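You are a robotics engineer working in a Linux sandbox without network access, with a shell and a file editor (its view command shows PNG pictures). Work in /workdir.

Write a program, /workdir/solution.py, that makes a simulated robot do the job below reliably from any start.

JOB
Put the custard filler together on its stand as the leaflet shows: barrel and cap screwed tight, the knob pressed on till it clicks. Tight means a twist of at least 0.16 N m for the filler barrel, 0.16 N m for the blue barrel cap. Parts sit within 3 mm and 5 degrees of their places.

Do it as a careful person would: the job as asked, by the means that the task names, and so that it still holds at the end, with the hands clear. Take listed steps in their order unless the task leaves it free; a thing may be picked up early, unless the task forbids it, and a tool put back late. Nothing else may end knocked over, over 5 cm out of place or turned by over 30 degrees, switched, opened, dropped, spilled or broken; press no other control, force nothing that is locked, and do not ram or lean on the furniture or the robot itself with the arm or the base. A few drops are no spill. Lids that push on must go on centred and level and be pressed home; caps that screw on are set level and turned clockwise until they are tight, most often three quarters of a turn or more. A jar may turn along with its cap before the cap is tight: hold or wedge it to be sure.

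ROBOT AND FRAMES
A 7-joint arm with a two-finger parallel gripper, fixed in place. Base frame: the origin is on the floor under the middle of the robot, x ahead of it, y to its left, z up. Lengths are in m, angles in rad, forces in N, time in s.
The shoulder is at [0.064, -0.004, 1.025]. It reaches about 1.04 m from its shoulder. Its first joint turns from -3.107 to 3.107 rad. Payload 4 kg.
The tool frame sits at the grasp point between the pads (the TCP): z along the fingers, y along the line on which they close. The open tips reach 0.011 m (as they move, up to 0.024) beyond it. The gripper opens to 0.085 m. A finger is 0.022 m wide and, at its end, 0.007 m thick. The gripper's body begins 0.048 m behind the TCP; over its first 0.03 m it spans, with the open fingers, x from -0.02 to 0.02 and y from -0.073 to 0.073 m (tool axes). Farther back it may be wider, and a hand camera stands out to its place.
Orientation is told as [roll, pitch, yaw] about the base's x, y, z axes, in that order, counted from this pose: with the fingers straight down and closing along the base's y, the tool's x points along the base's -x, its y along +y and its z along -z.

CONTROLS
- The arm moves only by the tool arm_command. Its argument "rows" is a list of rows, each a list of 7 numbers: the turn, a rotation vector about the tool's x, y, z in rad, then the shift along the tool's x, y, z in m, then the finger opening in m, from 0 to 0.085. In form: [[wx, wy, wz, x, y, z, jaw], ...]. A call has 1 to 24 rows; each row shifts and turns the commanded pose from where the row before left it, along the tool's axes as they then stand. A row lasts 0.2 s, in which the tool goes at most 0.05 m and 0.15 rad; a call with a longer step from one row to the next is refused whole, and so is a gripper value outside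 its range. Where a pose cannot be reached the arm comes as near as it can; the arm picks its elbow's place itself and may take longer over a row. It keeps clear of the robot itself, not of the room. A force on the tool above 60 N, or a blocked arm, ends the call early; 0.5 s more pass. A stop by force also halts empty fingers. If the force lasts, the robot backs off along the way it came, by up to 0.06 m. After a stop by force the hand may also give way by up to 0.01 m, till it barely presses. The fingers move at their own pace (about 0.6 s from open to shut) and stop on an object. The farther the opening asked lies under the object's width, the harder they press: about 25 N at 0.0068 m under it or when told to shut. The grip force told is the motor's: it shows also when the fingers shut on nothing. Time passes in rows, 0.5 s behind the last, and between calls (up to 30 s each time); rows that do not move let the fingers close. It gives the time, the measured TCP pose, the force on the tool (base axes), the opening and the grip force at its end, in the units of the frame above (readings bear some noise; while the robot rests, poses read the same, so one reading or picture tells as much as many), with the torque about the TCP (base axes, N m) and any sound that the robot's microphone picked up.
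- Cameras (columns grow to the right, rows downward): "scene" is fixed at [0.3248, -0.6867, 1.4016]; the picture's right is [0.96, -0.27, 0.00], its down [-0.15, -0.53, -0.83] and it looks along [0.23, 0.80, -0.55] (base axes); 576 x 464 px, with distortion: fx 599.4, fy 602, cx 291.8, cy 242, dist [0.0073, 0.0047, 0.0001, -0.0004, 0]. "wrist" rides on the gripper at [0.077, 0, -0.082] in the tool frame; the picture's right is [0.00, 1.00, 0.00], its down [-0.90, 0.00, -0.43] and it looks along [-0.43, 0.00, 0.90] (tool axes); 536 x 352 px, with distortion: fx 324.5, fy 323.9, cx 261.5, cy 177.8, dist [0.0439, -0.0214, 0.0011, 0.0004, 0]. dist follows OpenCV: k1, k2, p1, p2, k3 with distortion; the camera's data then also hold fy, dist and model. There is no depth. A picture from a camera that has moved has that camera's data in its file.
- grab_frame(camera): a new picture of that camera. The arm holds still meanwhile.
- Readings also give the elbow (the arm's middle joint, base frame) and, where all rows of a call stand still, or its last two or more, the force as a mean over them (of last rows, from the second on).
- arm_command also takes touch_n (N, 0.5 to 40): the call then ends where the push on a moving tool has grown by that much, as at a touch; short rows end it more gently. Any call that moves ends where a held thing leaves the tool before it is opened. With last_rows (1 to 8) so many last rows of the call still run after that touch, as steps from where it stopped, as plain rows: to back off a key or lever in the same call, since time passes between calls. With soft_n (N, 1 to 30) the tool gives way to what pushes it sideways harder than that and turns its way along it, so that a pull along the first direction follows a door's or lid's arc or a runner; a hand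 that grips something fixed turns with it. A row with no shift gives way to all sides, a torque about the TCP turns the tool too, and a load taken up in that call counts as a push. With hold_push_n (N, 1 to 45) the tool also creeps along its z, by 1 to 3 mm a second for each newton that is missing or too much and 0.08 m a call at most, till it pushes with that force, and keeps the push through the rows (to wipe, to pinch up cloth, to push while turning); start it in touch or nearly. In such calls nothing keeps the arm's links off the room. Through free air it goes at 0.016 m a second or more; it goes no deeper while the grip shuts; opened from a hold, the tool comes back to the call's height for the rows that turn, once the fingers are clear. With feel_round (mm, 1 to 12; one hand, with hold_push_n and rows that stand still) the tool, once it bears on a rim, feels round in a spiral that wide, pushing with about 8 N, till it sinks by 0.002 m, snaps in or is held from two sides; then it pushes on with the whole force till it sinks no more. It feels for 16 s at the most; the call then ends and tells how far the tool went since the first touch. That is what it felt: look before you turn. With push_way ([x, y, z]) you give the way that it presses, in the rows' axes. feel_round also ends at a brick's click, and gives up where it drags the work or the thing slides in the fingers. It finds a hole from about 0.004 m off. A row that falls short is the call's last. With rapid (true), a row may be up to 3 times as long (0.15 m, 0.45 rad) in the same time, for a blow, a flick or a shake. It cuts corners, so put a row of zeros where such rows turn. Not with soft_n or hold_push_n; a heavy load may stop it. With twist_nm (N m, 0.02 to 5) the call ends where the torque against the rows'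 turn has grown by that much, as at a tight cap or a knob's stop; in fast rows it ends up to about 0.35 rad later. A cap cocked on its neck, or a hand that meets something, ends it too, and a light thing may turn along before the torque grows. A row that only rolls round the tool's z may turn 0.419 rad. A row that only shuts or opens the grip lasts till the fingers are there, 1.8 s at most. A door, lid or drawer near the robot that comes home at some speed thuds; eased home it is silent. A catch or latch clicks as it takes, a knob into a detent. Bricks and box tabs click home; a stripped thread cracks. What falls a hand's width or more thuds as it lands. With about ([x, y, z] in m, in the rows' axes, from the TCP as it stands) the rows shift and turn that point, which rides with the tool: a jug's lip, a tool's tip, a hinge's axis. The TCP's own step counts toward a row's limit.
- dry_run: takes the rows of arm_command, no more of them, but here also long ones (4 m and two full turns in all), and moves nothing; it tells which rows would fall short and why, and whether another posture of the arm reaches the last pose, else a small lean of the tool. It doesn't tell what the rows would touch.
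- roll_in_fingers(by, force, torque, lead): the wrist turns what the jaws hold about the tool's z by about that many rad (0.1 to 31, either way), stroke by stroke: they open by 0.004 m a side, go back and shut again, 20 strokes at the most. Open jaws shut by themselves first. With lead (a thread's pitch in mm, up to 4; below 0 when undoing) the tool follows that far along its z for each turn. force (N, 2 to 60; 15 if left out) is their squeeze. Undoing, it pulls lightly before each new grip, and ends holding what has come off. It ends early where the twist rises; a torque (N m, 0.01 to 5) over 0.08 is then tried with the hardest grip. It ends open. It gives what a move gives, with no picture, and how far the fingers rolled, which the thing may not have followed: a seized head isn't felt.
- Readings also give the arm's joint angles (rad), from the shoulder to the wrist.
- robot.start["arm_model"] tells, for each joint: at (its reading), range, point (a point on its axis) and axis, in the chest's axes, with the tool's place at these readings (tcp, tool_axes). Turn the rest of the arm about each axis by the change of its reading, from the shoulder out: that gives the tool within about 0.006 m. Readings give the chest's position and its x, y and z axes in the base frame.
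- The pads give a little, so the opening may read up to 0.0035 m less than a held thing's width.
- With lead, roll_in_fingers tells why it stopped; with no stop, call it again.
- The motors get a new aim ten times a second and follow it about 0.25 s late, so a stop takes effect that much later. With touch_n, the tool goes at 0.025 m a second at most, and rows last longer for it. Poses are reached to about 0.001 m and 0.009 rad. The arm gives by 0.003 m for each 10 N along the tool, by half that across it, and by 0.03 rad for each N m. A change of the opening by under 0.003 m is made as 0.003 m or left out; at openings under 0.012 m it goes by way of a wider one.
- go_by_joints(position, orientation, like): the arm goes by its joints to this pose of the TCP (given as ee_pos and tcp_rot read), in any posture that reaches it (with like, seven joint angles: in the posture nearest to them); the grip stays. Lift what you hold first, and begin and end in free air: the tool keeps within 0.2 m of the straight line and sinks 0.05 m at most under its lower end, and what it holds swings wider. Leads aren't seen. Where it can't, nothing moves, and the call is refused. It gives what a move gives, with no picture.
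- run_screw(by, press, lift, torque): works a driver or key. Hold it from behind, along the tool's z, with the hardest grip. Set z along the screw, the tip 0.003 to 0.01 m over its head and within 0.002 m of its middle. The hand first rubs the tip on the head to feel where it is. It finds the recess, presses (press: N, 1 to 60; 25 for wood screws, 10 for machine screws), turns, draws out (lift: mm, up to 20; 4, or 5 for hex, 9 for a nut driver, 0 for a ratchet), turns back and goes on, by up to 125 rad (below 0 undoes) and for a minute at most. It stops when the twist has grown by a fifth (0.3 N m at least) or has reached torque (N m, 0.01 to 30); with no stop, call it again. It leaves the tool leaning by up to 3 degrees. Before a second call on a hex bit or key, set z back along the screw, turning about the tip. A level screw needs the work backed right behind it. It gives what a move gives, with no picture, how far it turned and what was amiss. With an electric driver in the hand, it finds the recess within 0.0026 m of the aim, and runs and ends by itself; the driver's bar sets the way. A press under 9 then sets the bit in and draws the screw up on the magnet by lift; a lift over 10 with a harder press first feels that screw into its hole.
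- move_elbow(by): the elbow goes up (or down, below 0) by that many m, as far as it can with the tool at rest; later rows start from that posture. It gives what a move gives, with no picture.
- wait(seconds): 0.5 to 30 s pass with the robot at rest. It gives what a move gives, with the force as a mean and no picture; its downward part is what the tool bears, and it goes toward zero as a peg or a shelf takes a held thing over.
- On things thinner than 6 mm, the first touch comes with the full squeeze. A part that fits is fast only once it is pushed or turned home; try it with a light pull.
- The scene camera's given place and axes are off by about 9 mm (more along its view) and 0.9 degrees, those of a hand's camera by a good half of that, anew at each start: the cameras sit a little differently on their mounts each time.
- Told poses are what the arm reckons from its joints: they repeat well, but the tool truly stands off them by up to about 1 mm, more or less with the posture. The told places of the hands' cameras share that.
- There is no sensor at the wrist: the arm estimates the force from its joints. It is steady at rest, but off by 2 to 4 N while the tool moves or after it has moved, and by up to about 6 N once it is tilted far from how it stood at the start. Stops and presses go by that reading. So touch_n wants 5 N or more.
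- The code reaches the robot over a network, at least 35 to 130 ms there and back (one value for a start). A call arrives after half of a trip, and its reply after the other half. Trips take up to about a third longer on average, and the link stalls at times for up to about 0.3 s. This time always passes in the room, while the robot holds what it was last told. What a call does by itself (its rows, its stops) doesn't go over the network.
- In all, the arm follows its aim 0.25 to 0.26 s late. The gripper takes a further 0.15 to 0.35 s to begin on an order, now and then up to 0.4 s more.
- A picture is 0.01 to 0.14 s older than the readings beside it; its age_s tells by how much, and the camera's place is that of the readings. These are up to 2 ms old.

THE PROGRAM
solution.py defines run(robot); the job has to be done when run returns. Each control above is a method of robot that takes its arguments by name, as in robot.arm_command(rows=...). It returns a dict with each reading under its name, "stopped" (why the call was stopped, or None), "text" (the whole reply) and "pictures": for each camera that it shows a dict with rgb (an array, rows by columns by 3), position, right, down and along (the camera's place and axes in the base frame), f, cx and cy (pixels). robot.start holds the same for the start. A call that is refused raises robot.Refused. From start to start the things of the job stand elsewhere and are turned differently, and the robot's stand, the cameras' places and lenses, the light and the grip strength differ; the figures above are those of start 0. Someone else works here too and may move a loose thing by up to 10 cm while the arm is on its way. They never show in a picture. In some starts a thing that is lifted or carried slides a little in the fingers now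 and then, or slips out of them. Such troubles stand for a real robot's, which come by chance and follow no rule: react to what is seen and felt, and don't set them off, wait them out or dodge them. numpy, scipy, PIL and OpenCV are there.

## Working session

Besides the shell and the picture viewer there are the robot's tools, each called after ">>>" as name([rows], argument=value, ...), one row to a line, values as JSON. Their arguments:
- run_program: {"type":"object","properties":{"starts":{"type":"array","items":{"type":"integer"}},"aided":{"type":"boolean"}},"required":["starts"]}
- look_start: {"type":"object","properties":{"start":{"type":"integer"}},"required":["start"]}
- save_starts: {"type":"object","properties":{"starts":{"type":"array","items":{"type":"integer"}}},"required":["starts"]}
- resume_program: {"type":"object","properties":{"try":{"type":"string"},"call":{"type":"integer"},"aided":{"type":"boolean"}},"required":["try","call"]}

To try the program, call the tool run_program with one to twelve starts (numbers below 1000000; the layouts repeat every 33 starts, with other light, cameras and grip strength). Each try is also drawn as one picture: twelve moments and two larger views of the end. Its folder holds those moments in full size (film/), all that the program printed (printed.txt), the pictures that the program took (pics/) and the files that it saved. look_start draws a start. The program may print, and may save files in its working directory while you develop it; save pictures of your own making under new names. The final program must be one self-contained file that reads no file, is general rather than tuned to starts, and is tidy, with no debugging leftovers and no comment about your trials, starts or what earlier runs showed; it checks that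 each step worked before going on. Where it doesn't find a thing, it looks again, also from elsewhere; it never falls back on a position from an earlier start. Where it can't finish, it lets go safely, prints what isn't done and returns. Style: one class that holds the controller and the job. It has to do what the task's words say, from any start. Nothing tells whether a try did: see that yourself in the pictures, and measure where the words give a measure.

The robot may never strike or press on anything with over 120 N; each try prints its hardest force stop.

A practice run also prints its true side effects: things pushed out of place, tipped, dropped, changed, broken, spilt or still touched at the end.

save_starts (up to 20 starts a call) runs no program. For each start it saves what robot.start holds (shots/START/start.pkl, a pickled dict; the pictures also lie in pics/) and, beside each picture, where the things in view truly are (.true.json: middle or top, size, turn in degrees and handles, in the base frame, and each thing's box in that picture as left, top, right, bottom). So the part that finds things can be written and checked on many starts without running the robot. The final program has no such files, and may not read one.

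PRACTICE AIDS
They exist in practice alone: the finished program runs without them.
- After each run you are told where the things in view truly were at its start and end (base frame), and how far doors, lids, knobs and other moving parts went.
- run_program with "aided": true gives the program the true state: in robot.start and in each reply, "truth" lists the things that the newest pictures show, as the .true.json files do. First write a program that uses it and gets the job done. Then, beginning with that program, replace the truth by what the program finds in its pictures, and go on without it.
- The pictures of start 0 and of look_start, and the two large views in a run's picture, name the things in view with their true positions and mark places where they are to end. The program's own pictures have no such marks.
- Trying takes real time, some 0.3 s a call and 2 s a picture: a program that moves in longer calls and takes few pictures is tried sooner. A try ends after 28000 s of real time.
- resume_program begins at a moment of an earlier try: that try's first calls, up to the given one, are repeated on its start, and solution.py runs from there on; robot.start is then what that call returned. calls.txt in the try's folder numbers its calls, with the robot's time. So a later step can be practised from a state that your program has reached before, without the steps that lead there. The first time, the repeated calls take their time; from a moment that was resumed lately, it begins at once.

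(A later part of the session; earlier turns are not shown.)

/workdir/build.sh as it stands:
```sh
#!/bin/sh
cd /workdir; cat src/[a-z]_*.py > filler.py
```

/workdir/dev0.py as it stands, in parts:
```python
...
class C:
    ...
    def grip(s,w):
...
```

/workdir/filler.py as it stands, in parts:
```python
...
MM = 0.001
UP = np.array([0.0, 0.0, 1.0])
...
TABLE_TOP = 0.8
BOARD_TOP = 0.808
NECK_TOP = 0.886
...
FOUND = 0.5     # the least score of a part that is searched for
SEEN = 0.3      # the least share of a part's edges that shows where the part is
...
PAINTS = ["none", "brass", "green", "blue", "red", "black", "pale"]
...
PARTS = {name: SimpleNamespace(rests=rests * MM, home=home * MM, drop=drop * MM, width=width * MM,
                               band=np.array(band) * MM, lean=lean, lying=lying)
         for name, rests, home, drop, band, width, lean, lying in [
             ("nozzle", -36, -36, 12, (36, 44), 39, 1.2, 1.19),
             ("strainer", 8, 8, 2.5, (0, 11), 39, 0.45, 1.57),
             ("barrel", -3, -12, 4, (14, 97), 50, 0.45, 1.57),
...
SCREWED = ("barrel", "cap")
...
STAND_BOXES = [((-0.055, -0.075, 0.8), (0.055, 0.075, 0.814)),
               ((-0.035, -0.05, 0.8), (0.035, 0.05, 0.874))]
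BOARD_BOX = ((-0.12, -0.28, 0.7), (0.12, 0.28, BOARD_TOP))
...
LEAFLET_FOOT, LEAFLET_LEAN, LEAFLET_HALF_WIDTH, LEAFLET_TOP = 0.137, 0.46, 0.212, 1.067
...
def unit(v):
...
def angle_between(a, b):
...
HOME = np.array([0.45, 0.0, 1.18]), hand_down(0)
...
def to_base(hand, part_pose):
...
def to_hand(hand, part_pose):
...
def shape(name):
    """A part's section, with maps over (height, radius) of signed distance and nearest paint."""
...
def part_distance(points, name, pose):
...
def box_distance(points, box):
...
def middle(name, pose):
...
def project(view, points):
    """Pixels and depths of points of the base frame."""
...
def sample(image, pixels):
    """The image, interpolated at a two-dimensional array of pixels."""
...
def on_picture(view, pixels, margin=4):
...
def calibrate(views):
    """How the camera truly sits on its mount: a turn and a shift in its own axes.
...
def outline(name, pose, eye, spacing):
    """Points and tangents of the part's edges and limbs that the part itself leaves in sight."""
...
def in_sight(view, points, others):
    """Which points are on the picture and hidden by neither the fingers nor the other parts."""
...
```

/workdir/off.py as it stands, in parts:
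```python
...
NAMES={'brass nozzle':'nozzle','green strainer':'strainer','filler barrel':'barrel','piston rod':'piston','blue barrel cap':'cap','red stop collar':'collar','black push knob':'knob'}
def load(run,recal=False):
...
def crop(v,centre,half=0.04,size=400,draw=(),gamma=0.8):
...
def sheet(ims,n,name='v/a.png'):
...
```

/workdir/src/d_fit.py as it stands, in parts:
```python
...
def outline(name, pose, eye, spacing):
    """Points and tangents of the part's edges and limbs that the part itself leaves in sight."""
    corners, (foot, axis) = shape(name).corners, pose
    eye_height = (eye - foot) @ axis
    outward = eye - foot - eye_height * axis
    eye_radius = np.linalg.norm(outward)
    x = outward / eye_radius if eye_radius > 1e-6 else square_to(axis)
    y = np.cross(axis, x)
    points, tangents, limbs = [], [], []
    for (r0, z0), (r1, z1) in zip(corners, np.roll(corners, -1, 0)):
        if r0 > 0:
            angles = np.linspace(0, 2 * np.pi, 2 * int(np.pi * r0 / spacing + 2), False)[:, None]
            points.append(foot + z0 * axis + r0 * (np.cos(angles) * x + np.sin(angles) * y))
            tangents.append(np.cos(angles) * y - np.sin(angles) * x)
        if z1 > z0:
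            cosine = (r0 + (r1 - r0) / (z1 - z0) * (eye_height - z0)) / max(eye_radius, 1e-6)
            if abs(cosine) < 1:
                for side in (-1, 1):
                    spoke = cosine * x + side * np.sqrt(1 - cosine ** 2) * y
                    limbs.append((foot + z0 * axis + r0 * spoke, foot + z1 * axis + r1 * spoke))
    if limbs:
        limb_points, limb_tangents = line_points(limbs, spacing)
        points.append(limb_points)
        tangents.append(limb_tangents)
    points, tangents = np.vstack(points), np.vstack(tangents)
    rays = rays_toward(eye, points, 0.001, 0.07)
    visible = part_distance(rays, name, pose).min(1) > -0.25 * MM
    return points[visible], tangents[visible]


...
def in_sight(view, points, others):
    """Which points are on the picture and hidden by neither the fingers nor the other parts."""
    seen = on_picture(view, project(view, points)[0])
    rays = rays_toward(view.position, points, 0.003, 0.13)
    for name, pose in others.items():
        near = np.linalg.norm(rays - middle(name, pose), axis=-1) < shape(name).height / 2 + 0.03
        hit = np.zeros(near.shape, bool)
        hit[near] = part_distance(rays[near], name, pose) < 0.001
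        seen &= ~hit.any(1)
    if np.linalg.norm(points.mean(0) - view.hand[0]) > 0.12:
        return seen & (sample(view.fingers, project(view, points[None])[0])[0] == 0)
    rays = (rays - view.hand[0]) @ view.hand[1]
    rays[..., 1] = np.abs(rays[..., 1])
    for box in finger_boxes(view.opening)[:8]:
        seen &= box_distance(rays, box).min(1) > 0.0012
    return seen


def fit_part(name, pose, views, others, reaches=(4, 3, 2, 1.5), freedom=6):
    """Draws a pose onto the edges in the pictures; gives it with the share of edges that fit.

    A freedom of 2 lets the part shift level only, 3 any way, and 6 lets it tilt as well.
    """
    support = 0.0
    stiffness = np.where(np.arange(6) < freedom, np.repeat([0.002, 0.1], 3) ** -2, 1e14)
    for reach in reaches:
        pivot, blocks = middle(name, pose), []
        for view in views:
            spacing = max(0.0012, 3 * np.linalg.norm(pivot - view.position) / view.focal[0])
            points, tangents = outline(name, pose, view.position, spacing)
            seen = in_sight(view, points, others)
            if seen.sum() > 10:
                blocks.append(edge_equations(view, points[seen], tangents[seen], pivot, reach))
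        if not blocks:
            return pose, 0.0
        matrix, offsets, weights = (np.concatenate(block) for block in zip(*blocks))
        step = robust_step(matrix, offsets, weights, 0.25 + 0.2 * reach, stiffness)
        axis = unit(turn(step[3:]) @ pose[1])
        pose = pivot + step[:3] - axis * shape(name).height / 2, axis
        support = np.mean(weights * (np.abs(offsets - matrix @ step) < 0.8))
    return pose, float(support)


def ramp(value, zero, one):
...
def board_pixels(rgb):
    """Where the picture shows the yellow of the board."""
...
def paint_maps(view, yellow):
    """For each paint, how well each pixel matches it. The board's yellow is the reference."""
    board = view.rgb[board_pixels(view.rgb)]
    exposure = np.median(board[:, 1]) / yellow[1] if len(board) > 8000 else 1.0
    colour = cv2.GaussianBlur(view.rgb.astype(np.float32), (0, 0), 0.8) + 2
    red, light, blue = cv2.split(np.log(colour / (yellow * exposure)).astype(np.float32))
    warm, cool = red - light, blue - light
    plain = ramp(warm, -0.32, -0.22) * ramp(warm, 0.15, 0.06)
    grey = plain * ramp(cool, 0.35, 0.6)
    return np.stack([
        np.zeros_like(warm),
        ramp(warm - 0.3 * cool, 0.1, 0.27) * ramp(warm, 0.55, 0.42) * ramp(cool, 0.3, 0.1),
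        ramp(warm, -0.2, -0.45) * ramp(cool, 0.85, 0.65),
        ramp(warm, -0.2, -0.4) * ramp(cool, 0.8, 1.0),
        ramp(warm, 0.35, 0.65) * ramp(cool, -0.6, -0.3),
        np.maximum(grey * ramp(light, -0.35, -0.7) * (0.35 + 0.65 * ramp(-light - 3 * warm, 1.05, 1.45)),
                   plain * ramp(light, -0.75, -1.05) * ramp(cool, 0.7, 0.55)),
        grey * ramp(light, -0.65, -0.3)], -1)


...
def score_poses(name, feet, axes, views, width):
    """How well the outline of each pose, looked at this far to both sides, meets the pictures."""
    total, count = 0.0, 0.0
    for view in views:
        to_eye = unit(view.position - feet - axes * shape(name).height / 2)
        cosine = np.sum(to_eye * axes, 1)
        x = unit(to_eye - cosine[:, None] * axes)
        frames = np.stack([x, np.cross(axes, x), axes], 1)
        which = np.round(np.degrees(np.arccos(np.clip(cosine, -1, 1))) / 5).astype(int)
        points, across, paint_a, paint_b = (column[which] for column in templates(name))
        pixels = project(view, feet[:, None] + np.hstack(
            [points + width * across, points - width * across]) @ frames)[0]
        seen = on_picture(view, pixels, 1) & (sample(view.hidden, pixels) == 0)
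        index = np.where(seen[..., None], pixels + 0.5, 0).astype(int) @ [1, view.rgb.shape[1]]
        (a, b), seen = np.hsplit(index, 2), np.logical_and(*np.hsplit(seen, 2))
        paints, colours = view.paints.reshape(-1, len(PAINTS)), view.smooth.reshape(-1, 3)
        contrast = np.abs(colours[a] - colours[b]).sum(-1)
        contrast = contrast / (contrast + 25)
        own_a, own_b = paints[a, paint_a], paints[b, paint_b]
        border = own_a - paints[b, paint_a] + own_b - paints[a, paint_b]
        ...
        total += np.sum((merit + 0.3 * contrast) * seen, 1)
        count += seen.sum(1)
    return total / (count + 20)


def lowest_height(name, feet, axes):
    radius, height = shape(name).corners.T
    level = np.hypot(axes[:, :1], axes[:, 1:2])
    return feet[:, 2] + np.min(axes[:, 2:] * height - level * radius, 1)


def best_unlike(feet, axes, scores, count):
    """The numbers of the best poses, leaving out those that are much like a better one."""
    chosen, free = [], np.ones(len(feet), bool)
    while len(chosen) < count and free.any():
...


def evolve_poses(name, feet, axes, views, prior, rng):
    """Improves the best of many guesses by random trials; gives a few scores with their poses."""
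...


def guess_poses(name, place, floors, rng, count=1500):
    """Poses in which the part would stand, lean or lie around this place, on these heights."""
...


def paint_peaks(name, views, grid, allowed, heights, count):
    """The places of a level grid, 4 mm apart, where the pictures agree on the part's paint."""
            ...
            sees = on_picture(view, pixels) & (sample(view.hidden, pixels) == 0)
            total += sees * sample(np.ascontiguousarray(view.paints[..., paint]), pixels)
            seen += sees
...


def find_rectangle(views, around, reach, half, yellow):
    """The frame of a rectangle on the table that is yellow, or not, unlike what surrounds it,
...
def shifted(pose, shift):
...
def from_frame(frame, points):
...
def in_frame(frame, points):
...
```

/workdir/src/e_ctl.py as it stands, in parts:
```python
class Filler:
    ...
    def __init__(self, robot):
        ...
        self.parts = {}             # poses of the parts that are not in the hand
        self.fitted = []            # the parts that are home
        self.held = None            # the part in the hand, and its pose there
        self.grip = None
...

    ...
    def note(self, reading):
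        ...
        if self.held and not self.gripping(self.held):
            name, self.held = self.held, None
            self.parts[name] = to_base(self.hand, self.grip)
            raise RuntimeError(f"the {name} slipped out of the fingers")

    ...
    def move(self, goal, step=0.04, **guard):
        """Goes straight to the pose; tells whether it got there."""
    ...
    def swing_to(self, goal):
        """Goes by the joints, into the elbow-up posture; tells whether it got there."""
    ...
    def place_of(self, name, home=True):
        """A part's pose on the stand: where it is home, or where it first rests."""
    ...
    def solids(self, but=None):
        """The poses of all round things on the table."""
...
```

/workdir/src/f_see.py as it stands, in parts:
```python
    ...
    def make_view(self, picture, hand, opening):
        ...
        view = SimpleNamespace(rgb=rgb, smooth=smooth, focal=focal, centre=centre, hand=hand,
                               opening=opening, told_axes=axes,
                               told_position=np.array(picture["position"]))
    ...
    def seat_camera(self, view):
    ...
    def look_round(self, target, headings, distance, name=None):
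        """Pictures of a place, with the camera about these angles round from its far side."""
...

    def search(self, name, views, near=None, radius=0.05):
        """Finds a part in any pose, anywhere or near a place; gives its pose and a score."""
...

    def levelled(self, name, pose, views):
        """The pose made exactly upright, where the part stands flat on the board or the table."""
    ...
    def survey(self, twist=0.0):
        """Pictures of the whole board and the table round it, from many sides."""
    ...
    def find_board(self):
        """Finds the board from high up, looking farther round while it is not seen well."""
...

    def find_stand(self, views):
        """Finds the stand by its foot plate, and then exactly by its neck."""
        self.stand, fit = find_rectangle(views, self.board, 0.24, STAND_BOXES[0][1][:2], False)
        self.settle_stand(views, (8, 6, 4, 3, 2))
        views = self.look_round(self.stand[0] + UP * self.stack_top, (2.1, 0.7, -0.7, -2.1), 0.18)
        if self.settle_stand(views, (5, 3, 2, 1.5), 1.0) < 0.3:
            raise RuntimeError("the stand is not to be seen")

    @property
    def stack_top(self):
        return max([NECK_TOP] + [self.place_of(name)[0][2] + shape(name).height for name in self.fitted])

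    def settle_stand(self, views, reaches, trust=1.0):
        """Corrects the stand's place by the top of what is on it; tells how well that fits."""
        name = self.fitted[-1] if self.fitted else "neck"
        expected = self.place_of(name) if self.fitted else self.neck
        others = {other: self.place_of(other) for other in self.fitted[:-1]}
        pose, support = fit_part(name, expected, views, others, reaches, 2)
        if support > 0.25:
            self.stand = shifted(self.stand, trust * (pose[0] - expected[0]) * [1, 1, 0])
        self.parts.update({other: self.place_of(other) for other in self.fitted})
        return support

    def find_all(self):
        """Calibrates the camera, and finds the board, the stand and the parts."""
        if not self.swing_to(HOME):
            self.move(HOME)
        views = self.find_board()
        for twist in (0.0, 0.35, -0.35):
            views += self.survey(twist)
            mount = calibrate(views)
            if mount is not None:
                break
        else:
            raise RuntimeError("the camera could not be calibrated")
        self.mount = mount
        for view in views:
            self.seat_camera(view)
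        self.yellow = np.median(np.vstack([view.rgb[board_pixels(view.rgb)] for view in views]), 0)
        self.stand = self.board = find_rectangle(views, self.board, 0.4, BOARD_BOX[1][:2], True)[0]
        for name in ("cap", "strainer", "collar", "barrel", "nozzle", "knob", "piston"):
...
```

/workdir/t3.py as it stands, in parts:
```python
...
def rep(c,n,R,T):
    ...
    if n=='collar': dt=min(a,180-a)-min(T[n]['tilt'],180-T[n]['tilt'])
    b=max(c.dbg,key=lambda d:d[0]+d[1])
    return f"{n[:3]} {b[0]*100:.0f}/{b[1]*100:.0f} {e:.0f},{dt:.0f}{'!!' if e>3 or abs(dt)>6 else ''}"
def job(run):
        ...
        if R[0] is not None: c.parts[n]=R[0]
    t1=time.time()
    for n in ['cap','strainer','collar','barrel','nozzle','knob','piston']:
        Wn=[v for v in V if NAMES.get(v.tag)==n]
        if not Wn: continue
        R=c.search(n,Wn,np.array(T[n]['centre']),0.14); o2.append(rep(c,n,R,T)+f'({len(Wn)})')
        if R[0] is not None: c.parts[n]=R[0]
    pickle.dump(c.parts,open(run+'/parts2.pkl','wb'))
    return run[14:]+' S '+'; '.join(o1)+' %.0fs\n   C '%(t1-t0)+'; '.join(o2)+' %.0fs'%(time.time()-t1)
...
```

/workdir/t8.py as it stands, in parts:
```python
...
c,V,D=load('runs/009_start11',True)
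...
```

```bash
cd /workdir; df -h . | tail -1; du -sh runs; python - <<'EOF'
p='src/d_fit.py'; s=open(p).read()
s=s.replace("support = np.mean(weights * (np.abs(offsets - matrix @ step) < 0.8))","support = np.sum(weights * (np.abs(offsets - matrix @ step) < 0.8)) / (len(weights) + 15)")
s=s.replace("        grey * ramp(light, -0.65, -0.3)], -1)\n","        grey * ramp(light, -0.65, -0.3)], -1).astype(np.float16)\n")
s=s.replace("""        paints, colours = view.paints.reshape(-1, len(PAINTS)), view.smooth.reshape(-1, 3)
""","""        paints, colours = view.paints.reshape(-1, len(PAINTS)), view.smooth.reshape(-1, 3)
""")
s=s.replace("own_a, own_b = paints[a, paint_a], paints[b, paint_b]","own_a, own_b = np.float32(paints[a, paint_a]), np.float32(paints[b, paint_b])")
s=s.replace("sample(np.ascontiguousarray(view.paints[..., paint]), pixels)","sample(np.float32(view.paints[..., paint]), pixels)")
s=s.replace("view.hidden","view.fingers")
old=s[s.index("def lowest_height"):s.index("def best_unlike")]
new='''def lowest_height(name, feet, axes):
    """How low each pose reaches. The piston's rod, which may overhang the table, is left out."""
    radius, height = shape(name).corners[shape(name).corners[:, 1] < 0.1].T
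    level = np.hypot(axes[:, :1], axes[:, 1:2])
    return feet[:, 2] + np.min(axes[:, 2:] * height - level * radius, 1)


'''
s=s.replace(old,new)
s=s.replace('''def guess_poses(''','''def best_fit(name, candidates, others):
    """Draws (pose, pictures, prior) candidates onto the edges; gives the best pose and its score."""
    best = None, 0.0
    for pose, views, prior in candidates:
        pose, support = fit_part(name, pose, views, others, (3, 2.5, 2, 1.5))
        feet, axes = pose[0][None], pose[1][None]
        score = 0.55 * (score_poses(name, feet, axes, views, 0.0013) + prior(feet, axes))[0] + 0.45 * support
        if score > best[1]:
            best = pose, score
    return best


def guess_poses(''')
open(p,'w').write(s)

p='src/f_see.py'; s=open(p).read()
old=s[s.index("    def search(self"):s.index("    def levelled")]
new='''    def likely_places(self, name, views, near, radius):
        """Where the part's paint shows, each place with the heights at which it could rest there."""
        for view in views:
            if view.paints is None:
                view.paints = paint_maps(view, self.yellow)
        ticks = np.arange(-0.34, 0.165, 0.004), np.arange(-0.62, 0.58, 0.004), [0.0]
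        local = np.stack(np.meshgrid(*ticks), -1)[:, :, 0]
        grid = from_frame(self.board, local)
        allowed = (local[..., 0] < LEAFLET_FOOT - 0.008) | (np.abs(local[..., 1]) > 0.23)
        if near is not None:
            allowed &= np.linalg.norm((grid - near)[..., :2], axis=-1) < radius
        for place in self.not_at[name]:
            allowed &= np.linalg.norm((grid - place)[..., :2], axis=-1) > 0.03
        for other, pose in self.parts.items():
            if other != name and other not in self.fitted:
                allowed &= part_distance(grid + UP * middle(other, pose)[2], other, pose) > 0
        on_stand = box_distance(in_frame(self.stand, grid) + UP * BOARD_TOP, STAND_BOXES[0]) < 0
        places = [(place, (TABLE_TOP, BOARD_TOP)) for place in paint_peaks(
            name, views, grid, allowed & ~on_stand, (0.812, 0.825, 0.84, 0.855), 4 if near is None else 2)]
        if name in self.handled and (allowed & on_stand).any():
            rest = self.place_of(name, home=False)[0][2]
            places.append((self.stand[0], (rest, rest + 0.006, max(rest, self.stack_top))))
            for _, (_, _, top) in STAND_BOXES:
                places += [(place, (top,)) for place in paint_peaks(
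                    name, views, grid, allowed & on_stand, (top + 0.008, top + 0.022), 1)]
        return places

    def search(self, name, views, near=None, radius=0.0):
        """Finds a part in any pose, anywhere or near a place; gives its pose and a score."""
        others, found = self.solids(name), []
        for place, floors in self.likely_places(name, views, near, radius):

            def prior(feet, axes, low=min(floors) - 0.004, high=max(floors) + 0.006):
                lowest = lowest_height(name, feet, axes)
                centres = feet + axes * shape(name).height / 2
                merit = 0.02 * (axes[:, 2] > 0.8) - 4 * np.abs(lowest - np.clip(lowest, low, high))
                for other, pose in others.items():
                    if other in PARTS and other not in self.fitted:
                        merit -= 0.3 * (np.linalg.norm(centres - middle(other, pose), axis=1) < 0.02)
                return merit - 4 * np.maximum(low - centres[:, 2], 0)

            pixels = [project(view, place + UP * (floors[-1] + 0.017))[0] for view in views]
            useful = [view for view, pixel in zip(views, pixels) if on_picture(view, pixel, 12)
                      and not view.fingers[int(pixel[1]), int(pixel[0])]][:5]
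            if useful:
                guesses = guess_poses(name, place, floors, self.rng)
                found += [(score, (pose, useful, prior)) for score, pose
                          in evolve_poses(name, *guesses, useful, prior, self.rng)]
        if not found:
            return None, 0.0
        found.sort(key=lambda entry: -entry[0])
        candidates = [candidate for score, candidate in found[:5] if score > found[0][0] - 0.15]
        pose, useful, prior = candidates[0]
        if pose[1][2] > 0.8:
            upright = middle(name, pose) - UP * shape(name).height / 2, UP
            candidates.append((fit_part(name, upright, useful, others, (4, 3), 3)[0], useful, prior))
        return best_fit(name, candidates, others)

'''
s=s.replace(old,new)
s=s.replace("opening=opening, told_axes=axes,","opening=opening, paints=None, told_axes=axes,")
old=s[s.index("    def find_stand(self"):]
new='''    def find_stand(self, views):
        """Finds the stand by its foot plate, and then exactly by the top of what is on it.
        Parts that no longer show in their places count as loose again."""
        self.stand = find_rectangle(views, self.board, 0.3, STAND_BOXES[0][1][:2], False)[0]
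        self.settle_stand(views, (8, 6, 4, 3, 2))
        views = self.look_round(self.stand[0] + UP * self.stack_top, (2.1, 0.7, -0.7, -2.1), 0.19)
        while self.settle_stand(views, (8, 5, 3, 2, 1.5)) < SEEN:
            if not self.fitted or self.fitted[-1] in SCREWED:
                raise RuntimeError("the stand is not to be seen")
            self.fitted.pop()

    @property
    def stack_top(self):
        return max([NECK_TOP] + [self.place_of(name)[0][2] + shape(name).height for name in self.fitted])

    def settle_stand(self, views, reaches, trust=1.0):
        """Corrects the stand's place by the top of what is on it; tells how well that fits."""
        name = self.fitted[-1] if self.fitted else "neck"
        expected = self.place_of(name) if self.fitted else self.neck
        others = {other: self.place_of(other) for other in self.fitted[:-1]}
        pose, support = fit_part(name, expected, views, others, reaches, 2)
        self.shift_stand(trust * (support > SEEN) * (pose[0] - expected[0]))
        return support

    def shift_stand(self, shift):
        self.stand = shifted(self.stand, shift * [1, 1, 0])
        self.parts.update({name: self.place_of(name) for name in self.fitted})

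    def get_bearings(self):
        """Finds the board and calibrates the camera; gives the pictures that it took."""
        if not self.swing_to(HOME):
            self.move(HOME)
        views = self.find_board()
        for twist in (0.0, 0.35, -0.35):
            views += self.survey(twist)
            mount = calibrate(views)
            if mount is not None:
                break
        else:
            raise RuntimeError("the camera could not be calibrated")
        self.mount = mount
        for view in views:
            self.seat_camera(view)
        self.yellow = np.median(np.vstack([view.rgb[board_pixels(view.rgb)] for view in views]), 0)
        return views

    def take_stock(self):
        """Finds the board, the stand and all loose parts."""
        first = self.yellow is None
        views = self.get_bearings() if first else self.survey(self.rng.uniform(-0.3, 0.3))
        self.board = find_rectangle(views, self.board, 0.45, BOARD_BOX[1][:2], True)[0]
        self.stand = find_rectangle(views, self.board, 0.3, STAND_BOXES[0][1][:2], False)[0]
        self.parts = {name: self.place_of(name) for name in self.fitted}
        for name in ("cap", "strainer", "collar", "barrel", "nozzle", "knob", "piston"):
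            if name not in self.fitted:
                pose, score = self.search(name, views)
                if score > FOUND - 0.1:
                    self.parts[name] = pose
        self.find_stand(views)

    def locate(self, name):
        """Finds a loose part exactly, from close by, and from elsewhere if it is not there."""
        views = None
        for attempt in range(7):
            if name not in self.parts:
                if views is None or attempt % 3 == 0:
                    views = self.survey(self.rng.uniform(-0.4, 0.4))
                pose, score = self.search(name, views)
                if pose is None:
                    views, self.not_at[name] = None, []
                    continue
                self.parts[name] = pose
            place = middle(name, self.parts[name])
            close = self.look_round(place, (1.9, 0, -1.9), 0.17 + shape(name).height / 2, name)
            pose, score = self.search(name, close, place, 0.14)
            if score < FOUND:
                self.not_at[name].append(place)
                del self.parts[name]
                continue
            self.parts[name] = self.levelled(name, pose, close)
            if np.linalg.norm(middle(name, pose) - place) < 0.035:
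                self.not_at[name] = []
                self.update_neighbours(name, close)
                return
        self.not_at[name] = []
        raise RuntimeError(f"the {name} is not to be found")

    def update_neighbours(self, name, views):
        """Finds anew the loose parts that lie near this one."""
        for other, pose in list(self.parts.items()):
            place = middle(other, pose)
            if other != name and other not in self.fitted and (
                    np.linalg.norm(place - middle(name, self.parts[name])) < 0.09 + shape(other).height / 2):
                pose, score = self.search(other, views, place, 0.12)
                if score > FOUND + 0.05:
                    self.parts[other] = pose

    def measure_grip(self, view):
        """Finds how the held part sits in the fingers; tells how far its foot has shifted."""
        name, hand = self.held, view.hand
        expected = to_base(hand, self.grip)
        view.paints = paint_maps(view, self.yellow)
        pinch = np.array([0, 0, 0.012])

        def prior(feet, axes):
            feet, axes = in_frame(hand, feet), axes @ hand[1]
            along = np.clip(np.sum((pinch - feet) * axes, 1), *PARTS[name].band)
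            nearest = feet + along[:, None] * axes - pinch
            return (-20 * np.abs(nearest[:, 1]) - 0.5 * np.abs(axes[:, 1])
                    - 10 * np.maximum(np.linalg.norm(nearest, axis=1) - 0.018, 0)
                    - 0.1 * np.linalg.norm(axes - self.grip[1], axis=1))

        size = self.rng.uniform(0, 1, (800, 1))
        turns = Rotation.from_rotvec(size * self.rng.normal(0, [0, 0.5, 0], (800, 3)))
        feet = turns.apply(self.grip[0] - pinch) + pinch + size * self.rng.normal(0, [0.006, 0, 0.01], (800, 3))
        guesses = from_frame(hand, feet), turns.apply(self.grip[1]) @ hand[1].T
        poses = [pose for _, pose in evolve_poses(name, *guesses, [view], prior, self.rng)]
        poses.append(fit_part(name, expected, [view], {}, (6, 4))[0])
        pose, score = best_fit(name, [(fit_part(name, pose, [view], {}, (4,))[0], [view], prior)
                                      for pose in poses], {})
        if score < SEEN:
            raise RuntimeError(f"the {name} is not to be seen in the fingers")
        if angle_between(pose[1], expected[1]) < 0.04:
            pose = fit_part(name, (middle(name, pose) - expected[1] * shape(name).height / 2, expected[1]),
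                            [view], {}, (2, 1.5), 3)[0]
        self.grip = to_hand(hand, pose)
        return np.linalg.norm(pose[0] - expected[0])

'''
s=s.replace(old,new)
s=s.replace('''        """Finds the stand by its foot plate, and then exactly by the top of what is on it.
        Parts that no longer show in their places count as loose again."""
        self.stand = find_rectangle(views, self.board, 0.3, STAND_BOXES[0][1][:2], False)[0]
''','''        """Finds the stand exactly, by the top of what is on it. Parts that no longer show in
        their places count as loose again."""
''')
open(p,'w').write(s)

p='src/e_ctl.py'; s=open(p).read()
s=s.replace('''        self.fitted = []            # the parts that are home
''','''        self.not_at = {name: [] for name in PARTS}      # places where they were sought in vain
        self.handled = set()        # the parts that have been picked up
        self.offered = set()        # the parts that have been brought over the stand
        self.fitted = []            # the parts that are home
        self.clicked = False
''')
s=s.replace('''            name, self.held = self.held, None
            self.parts[name] = to_base(self.hand, self.grip)
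            raise''','''            name, self.held = self.held, None
            raise''')
open(p,'w').write(s)
EOF
./build.sh; sed -i 's/    b=max(c.dbg,key=lambda d:d\[0\]+d\[1\])//; s/{b\[0\]\*100:.0f}\/{b\[1\]\*100:.0f}/{R[1]*100:.0f}/' t3.py
python - <<'EOF'
s=open('/workdir/t3.py').read()
s=s.replace("    pickle.dump(c.parts","""    o3=[]
    for n in PARTS:
        worst=0
        for m in list(PARTS)[::2]+['knob']:
            Wn=[v for v in V if NAMES.get(v.tag)==m]
            if len(Wn)==2 and np.linalg.norm(np.array(T[n]['centre'])-T[m]['centre'])>0.22:
                worst=max(worst,c.search(n,Wn,np.array(T[m]['centre']),0.14)[1])
        o3.append(f'{n[:3]} {worst*100:.0f}')
    o2.append('NEG '+' '.join(o3))
    pickle.dump(c.parts""")
open('/workdir/t3.py','w').write(s)
EOF
OMP_NUM_THREADS=1 python t3.py; cat t8.py
```

```text
/dev/vda        252G  2.1G   80G   3% /
652M	runs
0 S cap 75 1,0; str 92 1,0; col 77 2,-2; bar 84 1,-1; noz 62 1,1; kno 74 0,1; pis 84 0,0 19s
   C cap 87 1,-1(2); str 85 1,-0(1); col 92 1,-0(2); bar 79 1,0(2); noz 60 3,0(2); kno 71 1,0(2); pis 79 0,0(2); NEG noz 0 str 0 bar 66 pis 40 cap 37 col 44 kno 37 15s
12 S cap 64 3,3!!; str 86 1,-1; col 75 2,2; bar 71 2,2; noz 66 1,2; kno 56 2,-4; pis 78 1,0 21s
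   C cap 84 1,4(2); str 90 1,-1(2); col 80 6,2!!(1); bar 70 2,1(2); noz 63 5,3!!(2); kno 58 3,-3(2); pis 72 1,0(2); NEG noz 0 str 0 bar 57 pis 37 cap 0 col 59 kno 44 16s
14 S cap 69 1,3; str 90 1,1; col 81 1,1; bar 72 1,2; noz 85 2,2; kno 63 1,2; pis 71 1,0 18s
   C cap 74 1,4(2); str 90 1,1(2); col 82 1,2(2); bar 66 175,15!!(2); kno 61 1,1(2); NEG noz 35 str 0 bar 56 pis 37 cap 0 col 0 kno 34 12s
17 S cap 82 1,1; str 92 1,2; col 86 1,0; bar 71 1,1; noz 84 0,1; kno 57 2,-2; pis 80 1,0 16s
   C cap 89 1,-0(2); str 92 0,1(2); col 92 1,0(2); noz 81 1,1(2); kno 61 1,-5(2); NEG noz 0 str 0 bar 39 pis 43 cap 0 col 38 kno 40 11s
19 S cap 72 1,1; str 91 1,2; col 82 1,2; bar 74 2,2; noz 70 1,2; kno 68 1,1; pis 72 1,0 13s
   C cap 80 1,-1(2); str 92 1,1(2); col 84 1,1(2); bar 73 1,2(2); noz 72 0,1(2); kno 70 0,2(2); pis 61 5,-1!!(1); NEG noz 0 str 0 bar 82 pis 57 cap 0 col 60 kno 30 18s
21 S cap 74 0,4; str 88 1,0; col 86 0,1; bar 72 1,0; noz 61 1,-0; kno 84 1,2; pis 80 0,0 16s
   C cap 78 1,0(2); str 92 1,1(2); col 90 0,1(2); bar 67 1,1(2); noz 66 1,1(2); kno 77 0,0(2); pis 70 3,4!!(2); NEG noz 22 str 0 bar 50 pis 39 cap 0 col 55 kno 31 18s
25 S cap 75 2,-2; str 82 1,-1; col 90 1,1; bar 80 1,1; noz 62 1,-1; kno 72 1,2; pis 75 2,-0 19s
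   C cap 84 1,-0(2); str 89 1,-2(2); col 92 1,1(2); bar 74 1,1(2); noz 70 1,-0(2); kno 72 1,0(2); NEG noz 25 str 0 bar 54 pis 37 cap 33 col 51 kno 31 22s
29 S cap 73 1,4; str 90 1,2; col 83 1,1; bar 59 2,1; noz 85 1,2; kno 53 3,-3!!; pis 80 1,0 19s
   C cap 75 1,1(2); str 91 1,0(2); col 79 2,1(1); bar 53 1,1(1); noz 72 1,1(2); kno 41 4,-8!!(2); pis 80 1,0(2); NEG noz 18 str 0 bar 69 pis 36 cap 25 col 0 kno 35 13s
3 S cap 78 1,4; str 91 1,2; col 75 1,2; bar 81 1,1; noz 60 1,0; kno 77 2,3; pis 83 1,0 17s
   C cap 79 1,1(2); str 87 1,1(2); col 80 1,1(2); bar 76 1,1(2); noz 65 1,0(2); kno 74 1,1(2); pis 78 1,0(2); NEG noz 33 str 0 bar 43 pis 35 cap 30 col 0 kno 43 19s
32 S cap 83 1,4; str 93 1,2; col 88 0,0; bar 73 1,1; noz 85 1,1; kno 66 1,-3; pis 76 1,-0 16s
   C cap 84 0,1(2); str 91 1,1(2); col 94 1,0(2); bar 70 1,1(2); noz 77 1,1(2); kno 59 1,-3(2); pis 28 114,-57!!(2); NEG noz 25 str 0 bar 54 pis 42 cap 0 col 66 kno 36 19s
5 S cap 82 0,4; str 90 1,1; col 95 1,1; bar 75 1,1; noz 82 1,1; kno 52 4,-16!!; pis 80 1,0 18s
   C cap 85 1,0(2); str 90 1,1(2); col 95 1,0(2); bar 40 40,-50!!(1); noz 75 1,1(2); kno 39 135,-12!!(2); pis 79 1,0(2); NEG noz 0 str 0 bar 62 pis 35 cap 0 col 22 kno 0 13s
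8 S cap 74 1,-1; str 88 1,1; col 77 0,1; bar 65 1,0; noz 54 1,-1; kno 66 1,3; pis 83 1,0 20s
   C cap 73 1,0(2); str 83 2,3(2); col 81 1,2(2); noz 67 1,1(2); kno 70 1,1(1); pis 72 1,0(2); NEG noz 0 str 0 bar 0 pis 0 cap 0 col 35 kno 39 8s
from off import *
c,V,D=load('runs/009_start11',True)
S=np.array([0.5302,0.0302,0]); prev=('neck',(S+UP*.874,UP)); stack={}
for n,k in NAMES.items() if 0 else [(a,NAMES[a]) for a in ['brass nozzle','green strainer','filler barrel','piston rod','blue barrel cap','red stop collar','black push knob']]:
    tipz={'nozzle':.037,'strainer':.002,'barrel':.075,'piston':.095,'cap':.004,'collar':.018,'knob':.015}[k]
    grip=(np.array([0,0,tipz+tip_reach(PARTS[k].width)]),-UP)
    for v in V:
        if v.tag in(n+' held',n+' over') and v.opening<PARTS[k].width+.003:
            o=f'{k:8s} {v.tag[-4:]} '
            for fr in (6,3):
                p,s=fit_part(k,to_base(v.hand,grip),[v],{},(6,4,3,2,1.5,1.5),fr); g=to_hand(v.hand,p)
                o+=f' | foot {((g[0]-grip[0])*1000).round(1)} tilt {np.degrees(g[1][:2]).round(1)} s {s:.2f}'
            print(o)
    W=[v for v in V if v.tag==n+' done']; p0=(S+UP*(NECK_TOP+PARTS[k].home),UP)
    p,s=fit_part(k,p0,W,stack); print('    done',((middle(k,p)-middle(k,p0))*1000).round(1),np.degrees(p[1][:2]).round(1),'%.2f'%s); stack[k]=p0
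```

```bash
cd /workdir; cat > t12.py <<'EOF'
from off import *
ims=[]
for st in (0,12,19,29,32,5,21):
    run=f'runs/007_start{st}'; c,V,D=load(run); S=np.array(D['truth']['filler stand']['centre']); S[2]=0
    W=[v for v in V if v.tag=='survey']
    c.yellow=np.median(np.vstack([v.rgb[board_pixels(v.rgb)] for v in W]),0)
    c.board=find_rectangle(W,(np.array([.6,0,0]),np.eye(3)),0.5,BOARD_BOX[1][:2],True)[0]; c.stand=(S,c.board[1])
    T={NAMES[n]:t for n,t in D['truth'].items() if n in NAMES}; c.parts=pickle.load(open(run+'/parts2.pkl','rb'))
    for n in ('barrel','collar','piston'):
        for m in list(PARTS)[::2]:
            Wn=[v for v in V if NAMES.get(v.tag)==m]
            if len(Wn)==2 and np.linalg.norm(np.array(T[n]['centre'])-T[m]['centre'])>0.22:
                p,s=c.search(n,Wn,np.array(T[m]['centre']),0.14)
                if s>0.5:
                    q=middle(n,p); print(st,n,m,'%.2f'%s,in_frame(c.board,q).round(3),np.degrees(angle_between(p[1],UP)).round(),[int(in_sight(v,outline(n,p,v.position,.002)[0],{}).mean()*100) for v in Wn])
                    ims+=[crop(v,q,0.025+shape(n).height/2,200,[(n,p)]) for v in Wn]
sheet(ims[:32],8)
EOF
OMP_NUM_THREADS=1 python t12.py
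```

```text
0 barrel cap 0.68 [-0.24   0.221  0.852] 123.0 [14, 50]
0 collar cap 0.69 [0.06  0.365 0.818] 118.0 [73, 99]
12 barrel knob 0.65 [-0.26  -0.301  0.83 ] 116.0 [49, 31]
12 collar cap 0.57 [0.072 0.368 0.827] 101.0 [100, 100]
19 barrel nozzle 0.57 [-0.252  0.052  0.841] 115.0 [65, 74]
19 barrel knob 0.82 [ 0.166 -0.138  0.853] 123.0 [48, 45]
19 collar barrel 0.61 [0.052 0.405 0.836] 109.0 [82, 30]
29 barrel knob 0.50 [-0.25  -0.202  0.847] 66.0 [70, 43]
32 barrel knob 0.54 [-0.248 -0.1    0.852] 114.0 [55, 49]
32 collar barrel 0.65 [0.065 0.361 0.828] 138.0 [10, 100]
5 barrel knob 0.62 [-0.249  0.043  0.849] 115.0 [58, 79]
21 collar nozzle 0.59 [0.075 0.367 0.832] 75.0 [100, 100]
```

View /workdir/v/a.png

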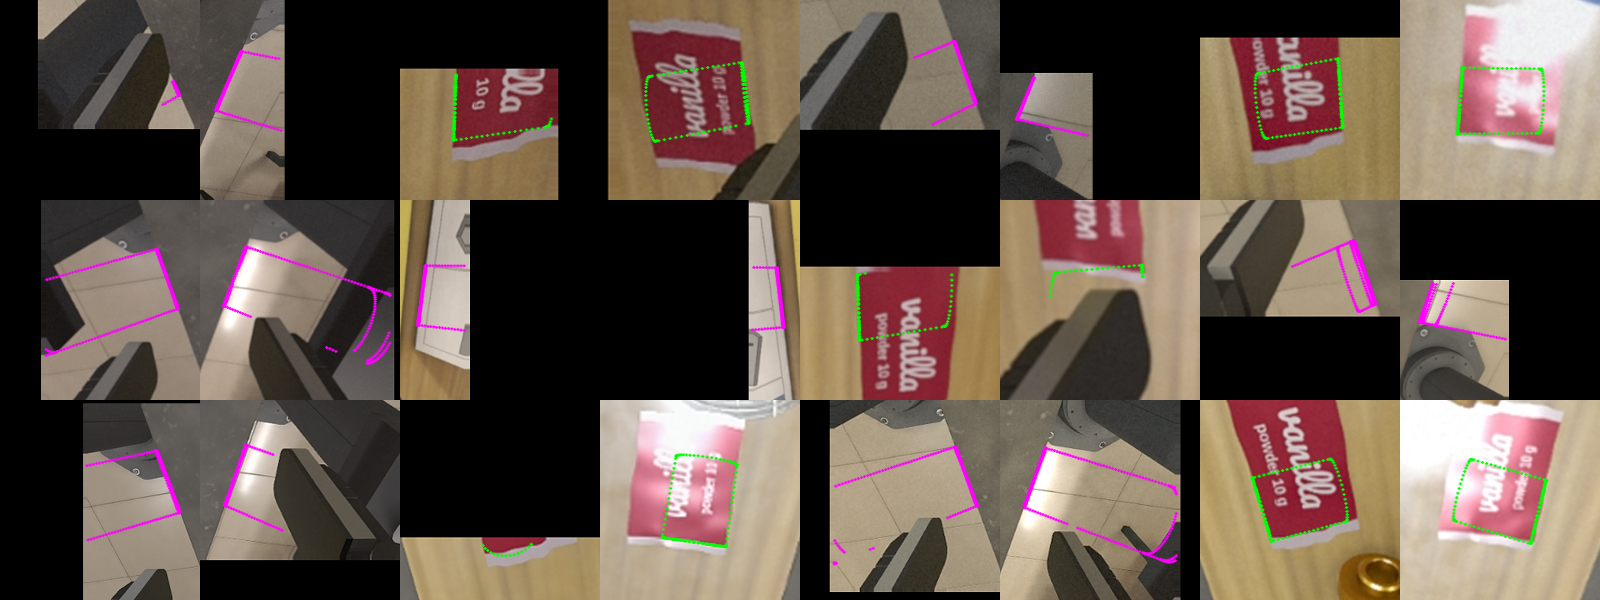

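```bash
cd /workdir; python - <<'EOF'
p='src/d_fit.py'; s=open(p).read()
s=s.replace('''    visible = part_distance(rays, name, pose).min(1) > -0.25 * MM
    return points[visible], tangents[visible]
''','''    visible = np.flatnonzero(part_distance(rays, name, pose).min(1) > -0.25 * MM)
    cells = np.round(unit(points[visible] - eye) * np.linalg.norm(foot - eye) / spacing)
    apart = visible[np.sort(np.unique(cells @ [1e8, 1e4, 1], return_index=True)[1])]
    return points[apart], tangents[apart]
''')
s=s.replace('''        count += seen.sum(1)
    return total / (count + 20)''','''        count += np.sum(0.15 + 0.85 * seen, 1)
    return total / (count + 10)''')
open(p,'w').write(s)
p='src/f_see.py'; s=open(p).read()
old=s[s.index("    def locate(self"):s.index("    def measure_grip")]
new='''    def locate(self, name):
        """Finds a loose part exactly from close by, and with it the parts next to it."""
        if name not in self.parts:
            self.not_at[name] = []
            raise RuntimeError(f"the {name} is not to be seen")
        place = middle(name, self.parts[name])
        views = self.look_round(place, (1.9, 0, -1.9), 0.17 + shape(name).height / 2, name)
        pose, score = self.search(name, views, place, 0.03 + shape(name).height / 2)
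        if score < FOUND or np.linalg.norm(middle(name, pose) - place) > 0.045:
            self.not_at[name].append(place)
            raise RuntimeError(f"the {name} is not where it seemed to be")
        self.parts[name], self.not_at[name] = self.levelled(name, pose, views), []
        for other in set(self.parts) - set(self.fitted) - {name}:
            there = middle(other, self.parts[other])
            if np.linalg.norm(there - place) < 0.09 + shape(other).height / 2:
                pose, score = self.search(other, views, there, 0.03 + shape(other).height / 2)
                if score > FOUND + 0.1:
                    self.parts[other] = pose

'''
s=s.replace(old,new)
open(p,'w').write(s)
EOF
./build.sh; sed -i "s/R=c.search(n,Wn,np.array(T\[n\]\['centre'\]),0.14)/R=c.search(n,Wn,np.array(T[n]['centre']),0.03+shape(n).height\/2)/" t3.py; OMP_NUM_THREADS=1 python t3.py
```

```text
0 S cap 77 1,1; str 95 1,0; col 80 2,-2; bar 84 1,-0; noz 63 1,2; kno 74 0,1; pis 81 0,0 16s
   C cap 89 1,-1(2); str 92 1,-0(1); col 96 1,-0(2); bar 87 1,1(2); noz 66 3,1(2); kno 71 0,0(2); pis 80 0,0(2); NEG noz 0 str 0 bar 43 pis 30 cap 36 col 49 kno 39 14s
12 S cap 67 3,3!!; str 88 1,-1; col 79 2,3; bar 75 2,2; noz 69 2,1; kno 57 2,-5; pis 76 1,0 21s
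   C cap 85 1,4(2); str 94 1,-1(2); col 84 1,2(1); bar 77 2,2(2); noz 71 1,2(2); kno 61 3,-3(2); pis 71 1,0(2); NEG noz 0 str 0 bar 41 pis 39 cap 0 col 44 kno 39 14s
14 S cap 72 1,3; str 91 1,1; col 83 1,1; bar 76 1,2; noz 85 2,1; kno 64 1,2; pis 70 1,0 17s
   C cap 77 0,4(2); str 93 1,1(2); col 88 1,1(2); bar 68 1,1(2); kno 62 1,1(2); NEG noz 33 str 0 bar 44 pis 38 cap 0 col 0 kno 38 10s
17 S cap 82 1,1; str 93 1,2; col 88 1,0; bar 75 1,1; noz 86 1,1; kno 58 1,-2; pis 80 1,0 16s
   C cap 91 1,-0(2); str 95 0,0(2); col 96 1,0(2); noz 83 1,1(2); kno 65 1,-5(2); NEG noz 0 str 0 bar 31 pis 43 cap 0 col 26 kno 34 11s
19 S cap 74 1,1; str 92 1,1; col 84 1,1; bar 80 2,2; noz 73 1,3; kno 68 1,1; pis 68 1,0 13s
   C cap 82 1,-1(2); str 95 1,1(2); col 87 1,1(2); bar 80 1,2(2); noz 73 0,1(2); kno 70 0,1(2); pis 68 7,1!!(1); NEG noz 0 str 0 bar 46 pis 52 cap 0 col 50 kno 28 19s
21 S cap 75 0,4; str 89 1,0; col 87 1,2; bar 74 1,-0; noz 64 1,0; kno 82 1,2; pis 78 0,0 17s
   C cap 79 1,0(2); str 95 1,1(2); col 94 0,1(2); bar 72 0,1(2); noz 67 1,1(2); kno 78 0,1(2); pis 75 0,0(2); NEG noz 19 str 0 bar 37 pis 31 cap 0 col 47 kno 36 15s
25 S cap 77 2,-2; str 84 1,-1; col 92 1,1; bar 86 1,0; noz 68 2,-1; kno 71 1,1; pis 71 2,0 15s
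   C cap 87 1,-0(2); str 92 1,-1(2); col 96 1,1(2); bar 81 1,1(2); noz 76 1,-0(2); kno 72 1,0(2); NEG noz 23 str 0 bar 37 pis 34 cap 32 col 53 kno 29 18s
29 S cap 73 1,4; str 91 1,1; col 83 2,2; bar 58 2,1; noz 84 1,1; kno 53 3,-3; pis 79 1,0 16s
   C cap 78 1,1(2); str 94 1,1(2); col 84 2,1(1); bar 57 1,1(1); noz 75 1,1(2); kno 53 2,-2(2); pis 81 1,0(2); NEG noz 18 str 0 bar 40 pis 35 cap 22 col 0 kno 37 12s
3 S cap 80 1,4; str 92 1,2; col 77 1,1; bar 85 1,2; noz 64 1,1; kno 75 2,3; pis 80 1,0 16s
   C cap 80 1,1(2); str 92 1,1(2); col 83 1,1(2); bar 80 1,2(2); noz 69 1,0(2); kno 74 1,1(2); pis 79 1,0(2); NEG noz 25 str 0 bar 48 pis 32 cap 31 col 0 kno 38 17s
32 S cap 82 1,4; str 94 1,2; col 90 0,0; bar 77 1,2; noz 87 0,1; kno 65 1,-4; pis 56 13,-9!! 14s
   C cap 86 0,1(2); str 94 1,1(2); col 98 1,1(2); bar 74 2,1(2); noz 80 1,1(2); kno 59 1,-1(2); pis 45 11,-9!!(2); NEG noz 26 str 0 bar 40 pis 37 cap 0 col 47 kno 37 15s
5 S cap 83 0,4; str 92 1,1; col 95 1,1; bar 76 1,1; noz 83 1,1; kno 64 4,-3!!; pis 78 0,0 16s
   C cap 86 1,0(2); str 95 1,1(2); col 98 1,0(2); bar 67 2,3(1); noz 78 1,1(2); kno 59 2,-0(2); pis 80 1,0(2); NEG noz 0 str 0 bar 40 pis 40 cap 0 col 36 kno 0 10s
8 S cap 77 1,-0; str 89 1,1; col 79 0,1; bar 67 1,0; noz 56 1,2; kno 64 1,3; pis 79 1,0 17s
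   C cap 76 1,-1(2); str 87 2,1(2); col 85 1,2(2); noz 69 1,0(2); kno 71 1,1(1); pis 72 1,0(2); NEG noz 0 str 0 bar 0 pis 0 cap 0 col 30 kno 36 7s
```

```bash
cd /workdir; python - <<'EOF'
p='src/d_fit.py'; s=open(p).read()
old=s[s.index("def evolve_poses"):s.index("def best_fit")]
new='''def jostled(name, feet, axes, children, spread, rng):
    """Each pose, followed by others that are shifted and tipped at random by about the spread."""
    count, height = len(feet) * children, shape(name).height
    size = spread * rng.uniform(0.2, 1.2, (count, 1)) * (np.arange(count) % children > 0)[:, None]
    pivot = height * np.clip(rng.uniform(-0.2, 1.1, (count, 1)), 0.05, 1)
    feet, axes = np.repeat(feet, children, 0), np.repeat(axes, children, 0)
    turned = unit(axes + size * rng.normal(size=(count, 3)) / np.clip(0.5 * height, 0.02, 0.04))
    return feet + pivot * (axes - turned) + 0.8 * size * rng.normal(size=(count, 3)), turned


def evolve_poses(name, feet, axes, views, prior, rng):
    """Improves the best of many guesses by random trials; gives a few scores with their poses."""
    for width, keep, children, spread in (
            (0.004, 48, 12, 0.005), (0.004, 40, 14, 0.004), (0.003, 24, 20, 0.003),
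            (0.002, 16, 24, 0.002), (0.002, 10, 32, 0.0015), (0.0013, 8, 32, 0.001),
            (0.0013, 8, 32, 0.0006)):
        scores = score_poses(name, feet, axes, views, width) + prior(feet, axes)
        chosen = best_unlike(feet, axes, scores, keep)
        feet, axes = jostled(name, feet[chosen], axes[chosen], children, spread, rng)
    scores = score_poses(name, feet, axes, views, 0.0013) + prior(feet, axes)
    return [(scores[k], (feet[k], axes[k])) for k in best_unlike(feet, axes, scores, 4)]


'''
s=s.replace(old,new); open(p,'w').write(s)
p='src/f_see.py'; s=open(p).read()
old=s[s.index("        found.sort(key=lambda entry"):s.index("        if pose[1][2] > 0.8:")]
new='''        (foot, axis), useful, prior = max(found, key=lambda entry: entry[0])[1]
        guesses = jostled(name, foot[None], axis[None], 1500, 0.006, self.rng)
        found += [(score, (pose, useful, prior)) for score, pose
                  in evolve_poses(name, *guesses, useful, prior, self.rng)]
        found.sort(key=lambda entry: -entry[0])
        candidates = [candidate for score, candidate in found[:7] if score > found[0][0] - 0.15]
        pose, useful, prior = candidates[0]
        if near is not None and name in self.parts:
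            candidates.append((self.parts[name], useful, prior))
'''
s=s.replace(old,new); open(p,'w').write(s)
s=open('t3.py').read()
s=s.replace("    for n in PARTS:\n        worst","    for n in ():\n        worst").replace("    t1=time.time()\n","    t1=time.time(); keep=dict(c.parts)\n").replace("        if not Wn: continue\n","        if not Wn: continue\n        c.parts.pop(n,0)\n")
open('t3.py','w').write(s)
EOF
./build.sh; OMP_NUM_THREADS=1 python t3.py | grep -o -E '^[0-9]+ S|^   C|[a-z]{3} [0-9]+ [0-9]+,-?[0-9]+!!(\([0-9]\))?|kno [0-9]+ [0-9]+,-?[0-9]+|[0-9]+s$' | tr '\n' ' '
```

```text
0 S kno 74 0,1 20s    C kno 71 0,3 8s 12 S cap 67 3,3!! kno 57 2,-4 21s    C kno 61 3,-3 9s 14 S cap 72 1,7!! kno 64 1,2 23s    C kno 62 1,1 6s 17 S kno 59 1,-2 19s    C kno 65 1,-5 7s 19 S kno 69 1,2 18s    C kno 70 1,2 pis 69 8,1!!(1) 8s 21 S kno 83 1,2 18s    C kno 78 0,1 8s 25 S kno 71 1,1 21s    C kno 72 1,0 7s 29 S kno 54 3,-3!! 22s    C kno 53 2,-2 8s 3 S kno 76 2,4 22s    C kno 73 1,1 8s 32 S kno 66 1,-4 19s    C kno 60 1,-2 9s 5 S kno 64 4,-2!! 18s    C kno 60 1,0 8s 8 S kno 63 1,3 21s    C kno 71 1,1 7s 
```

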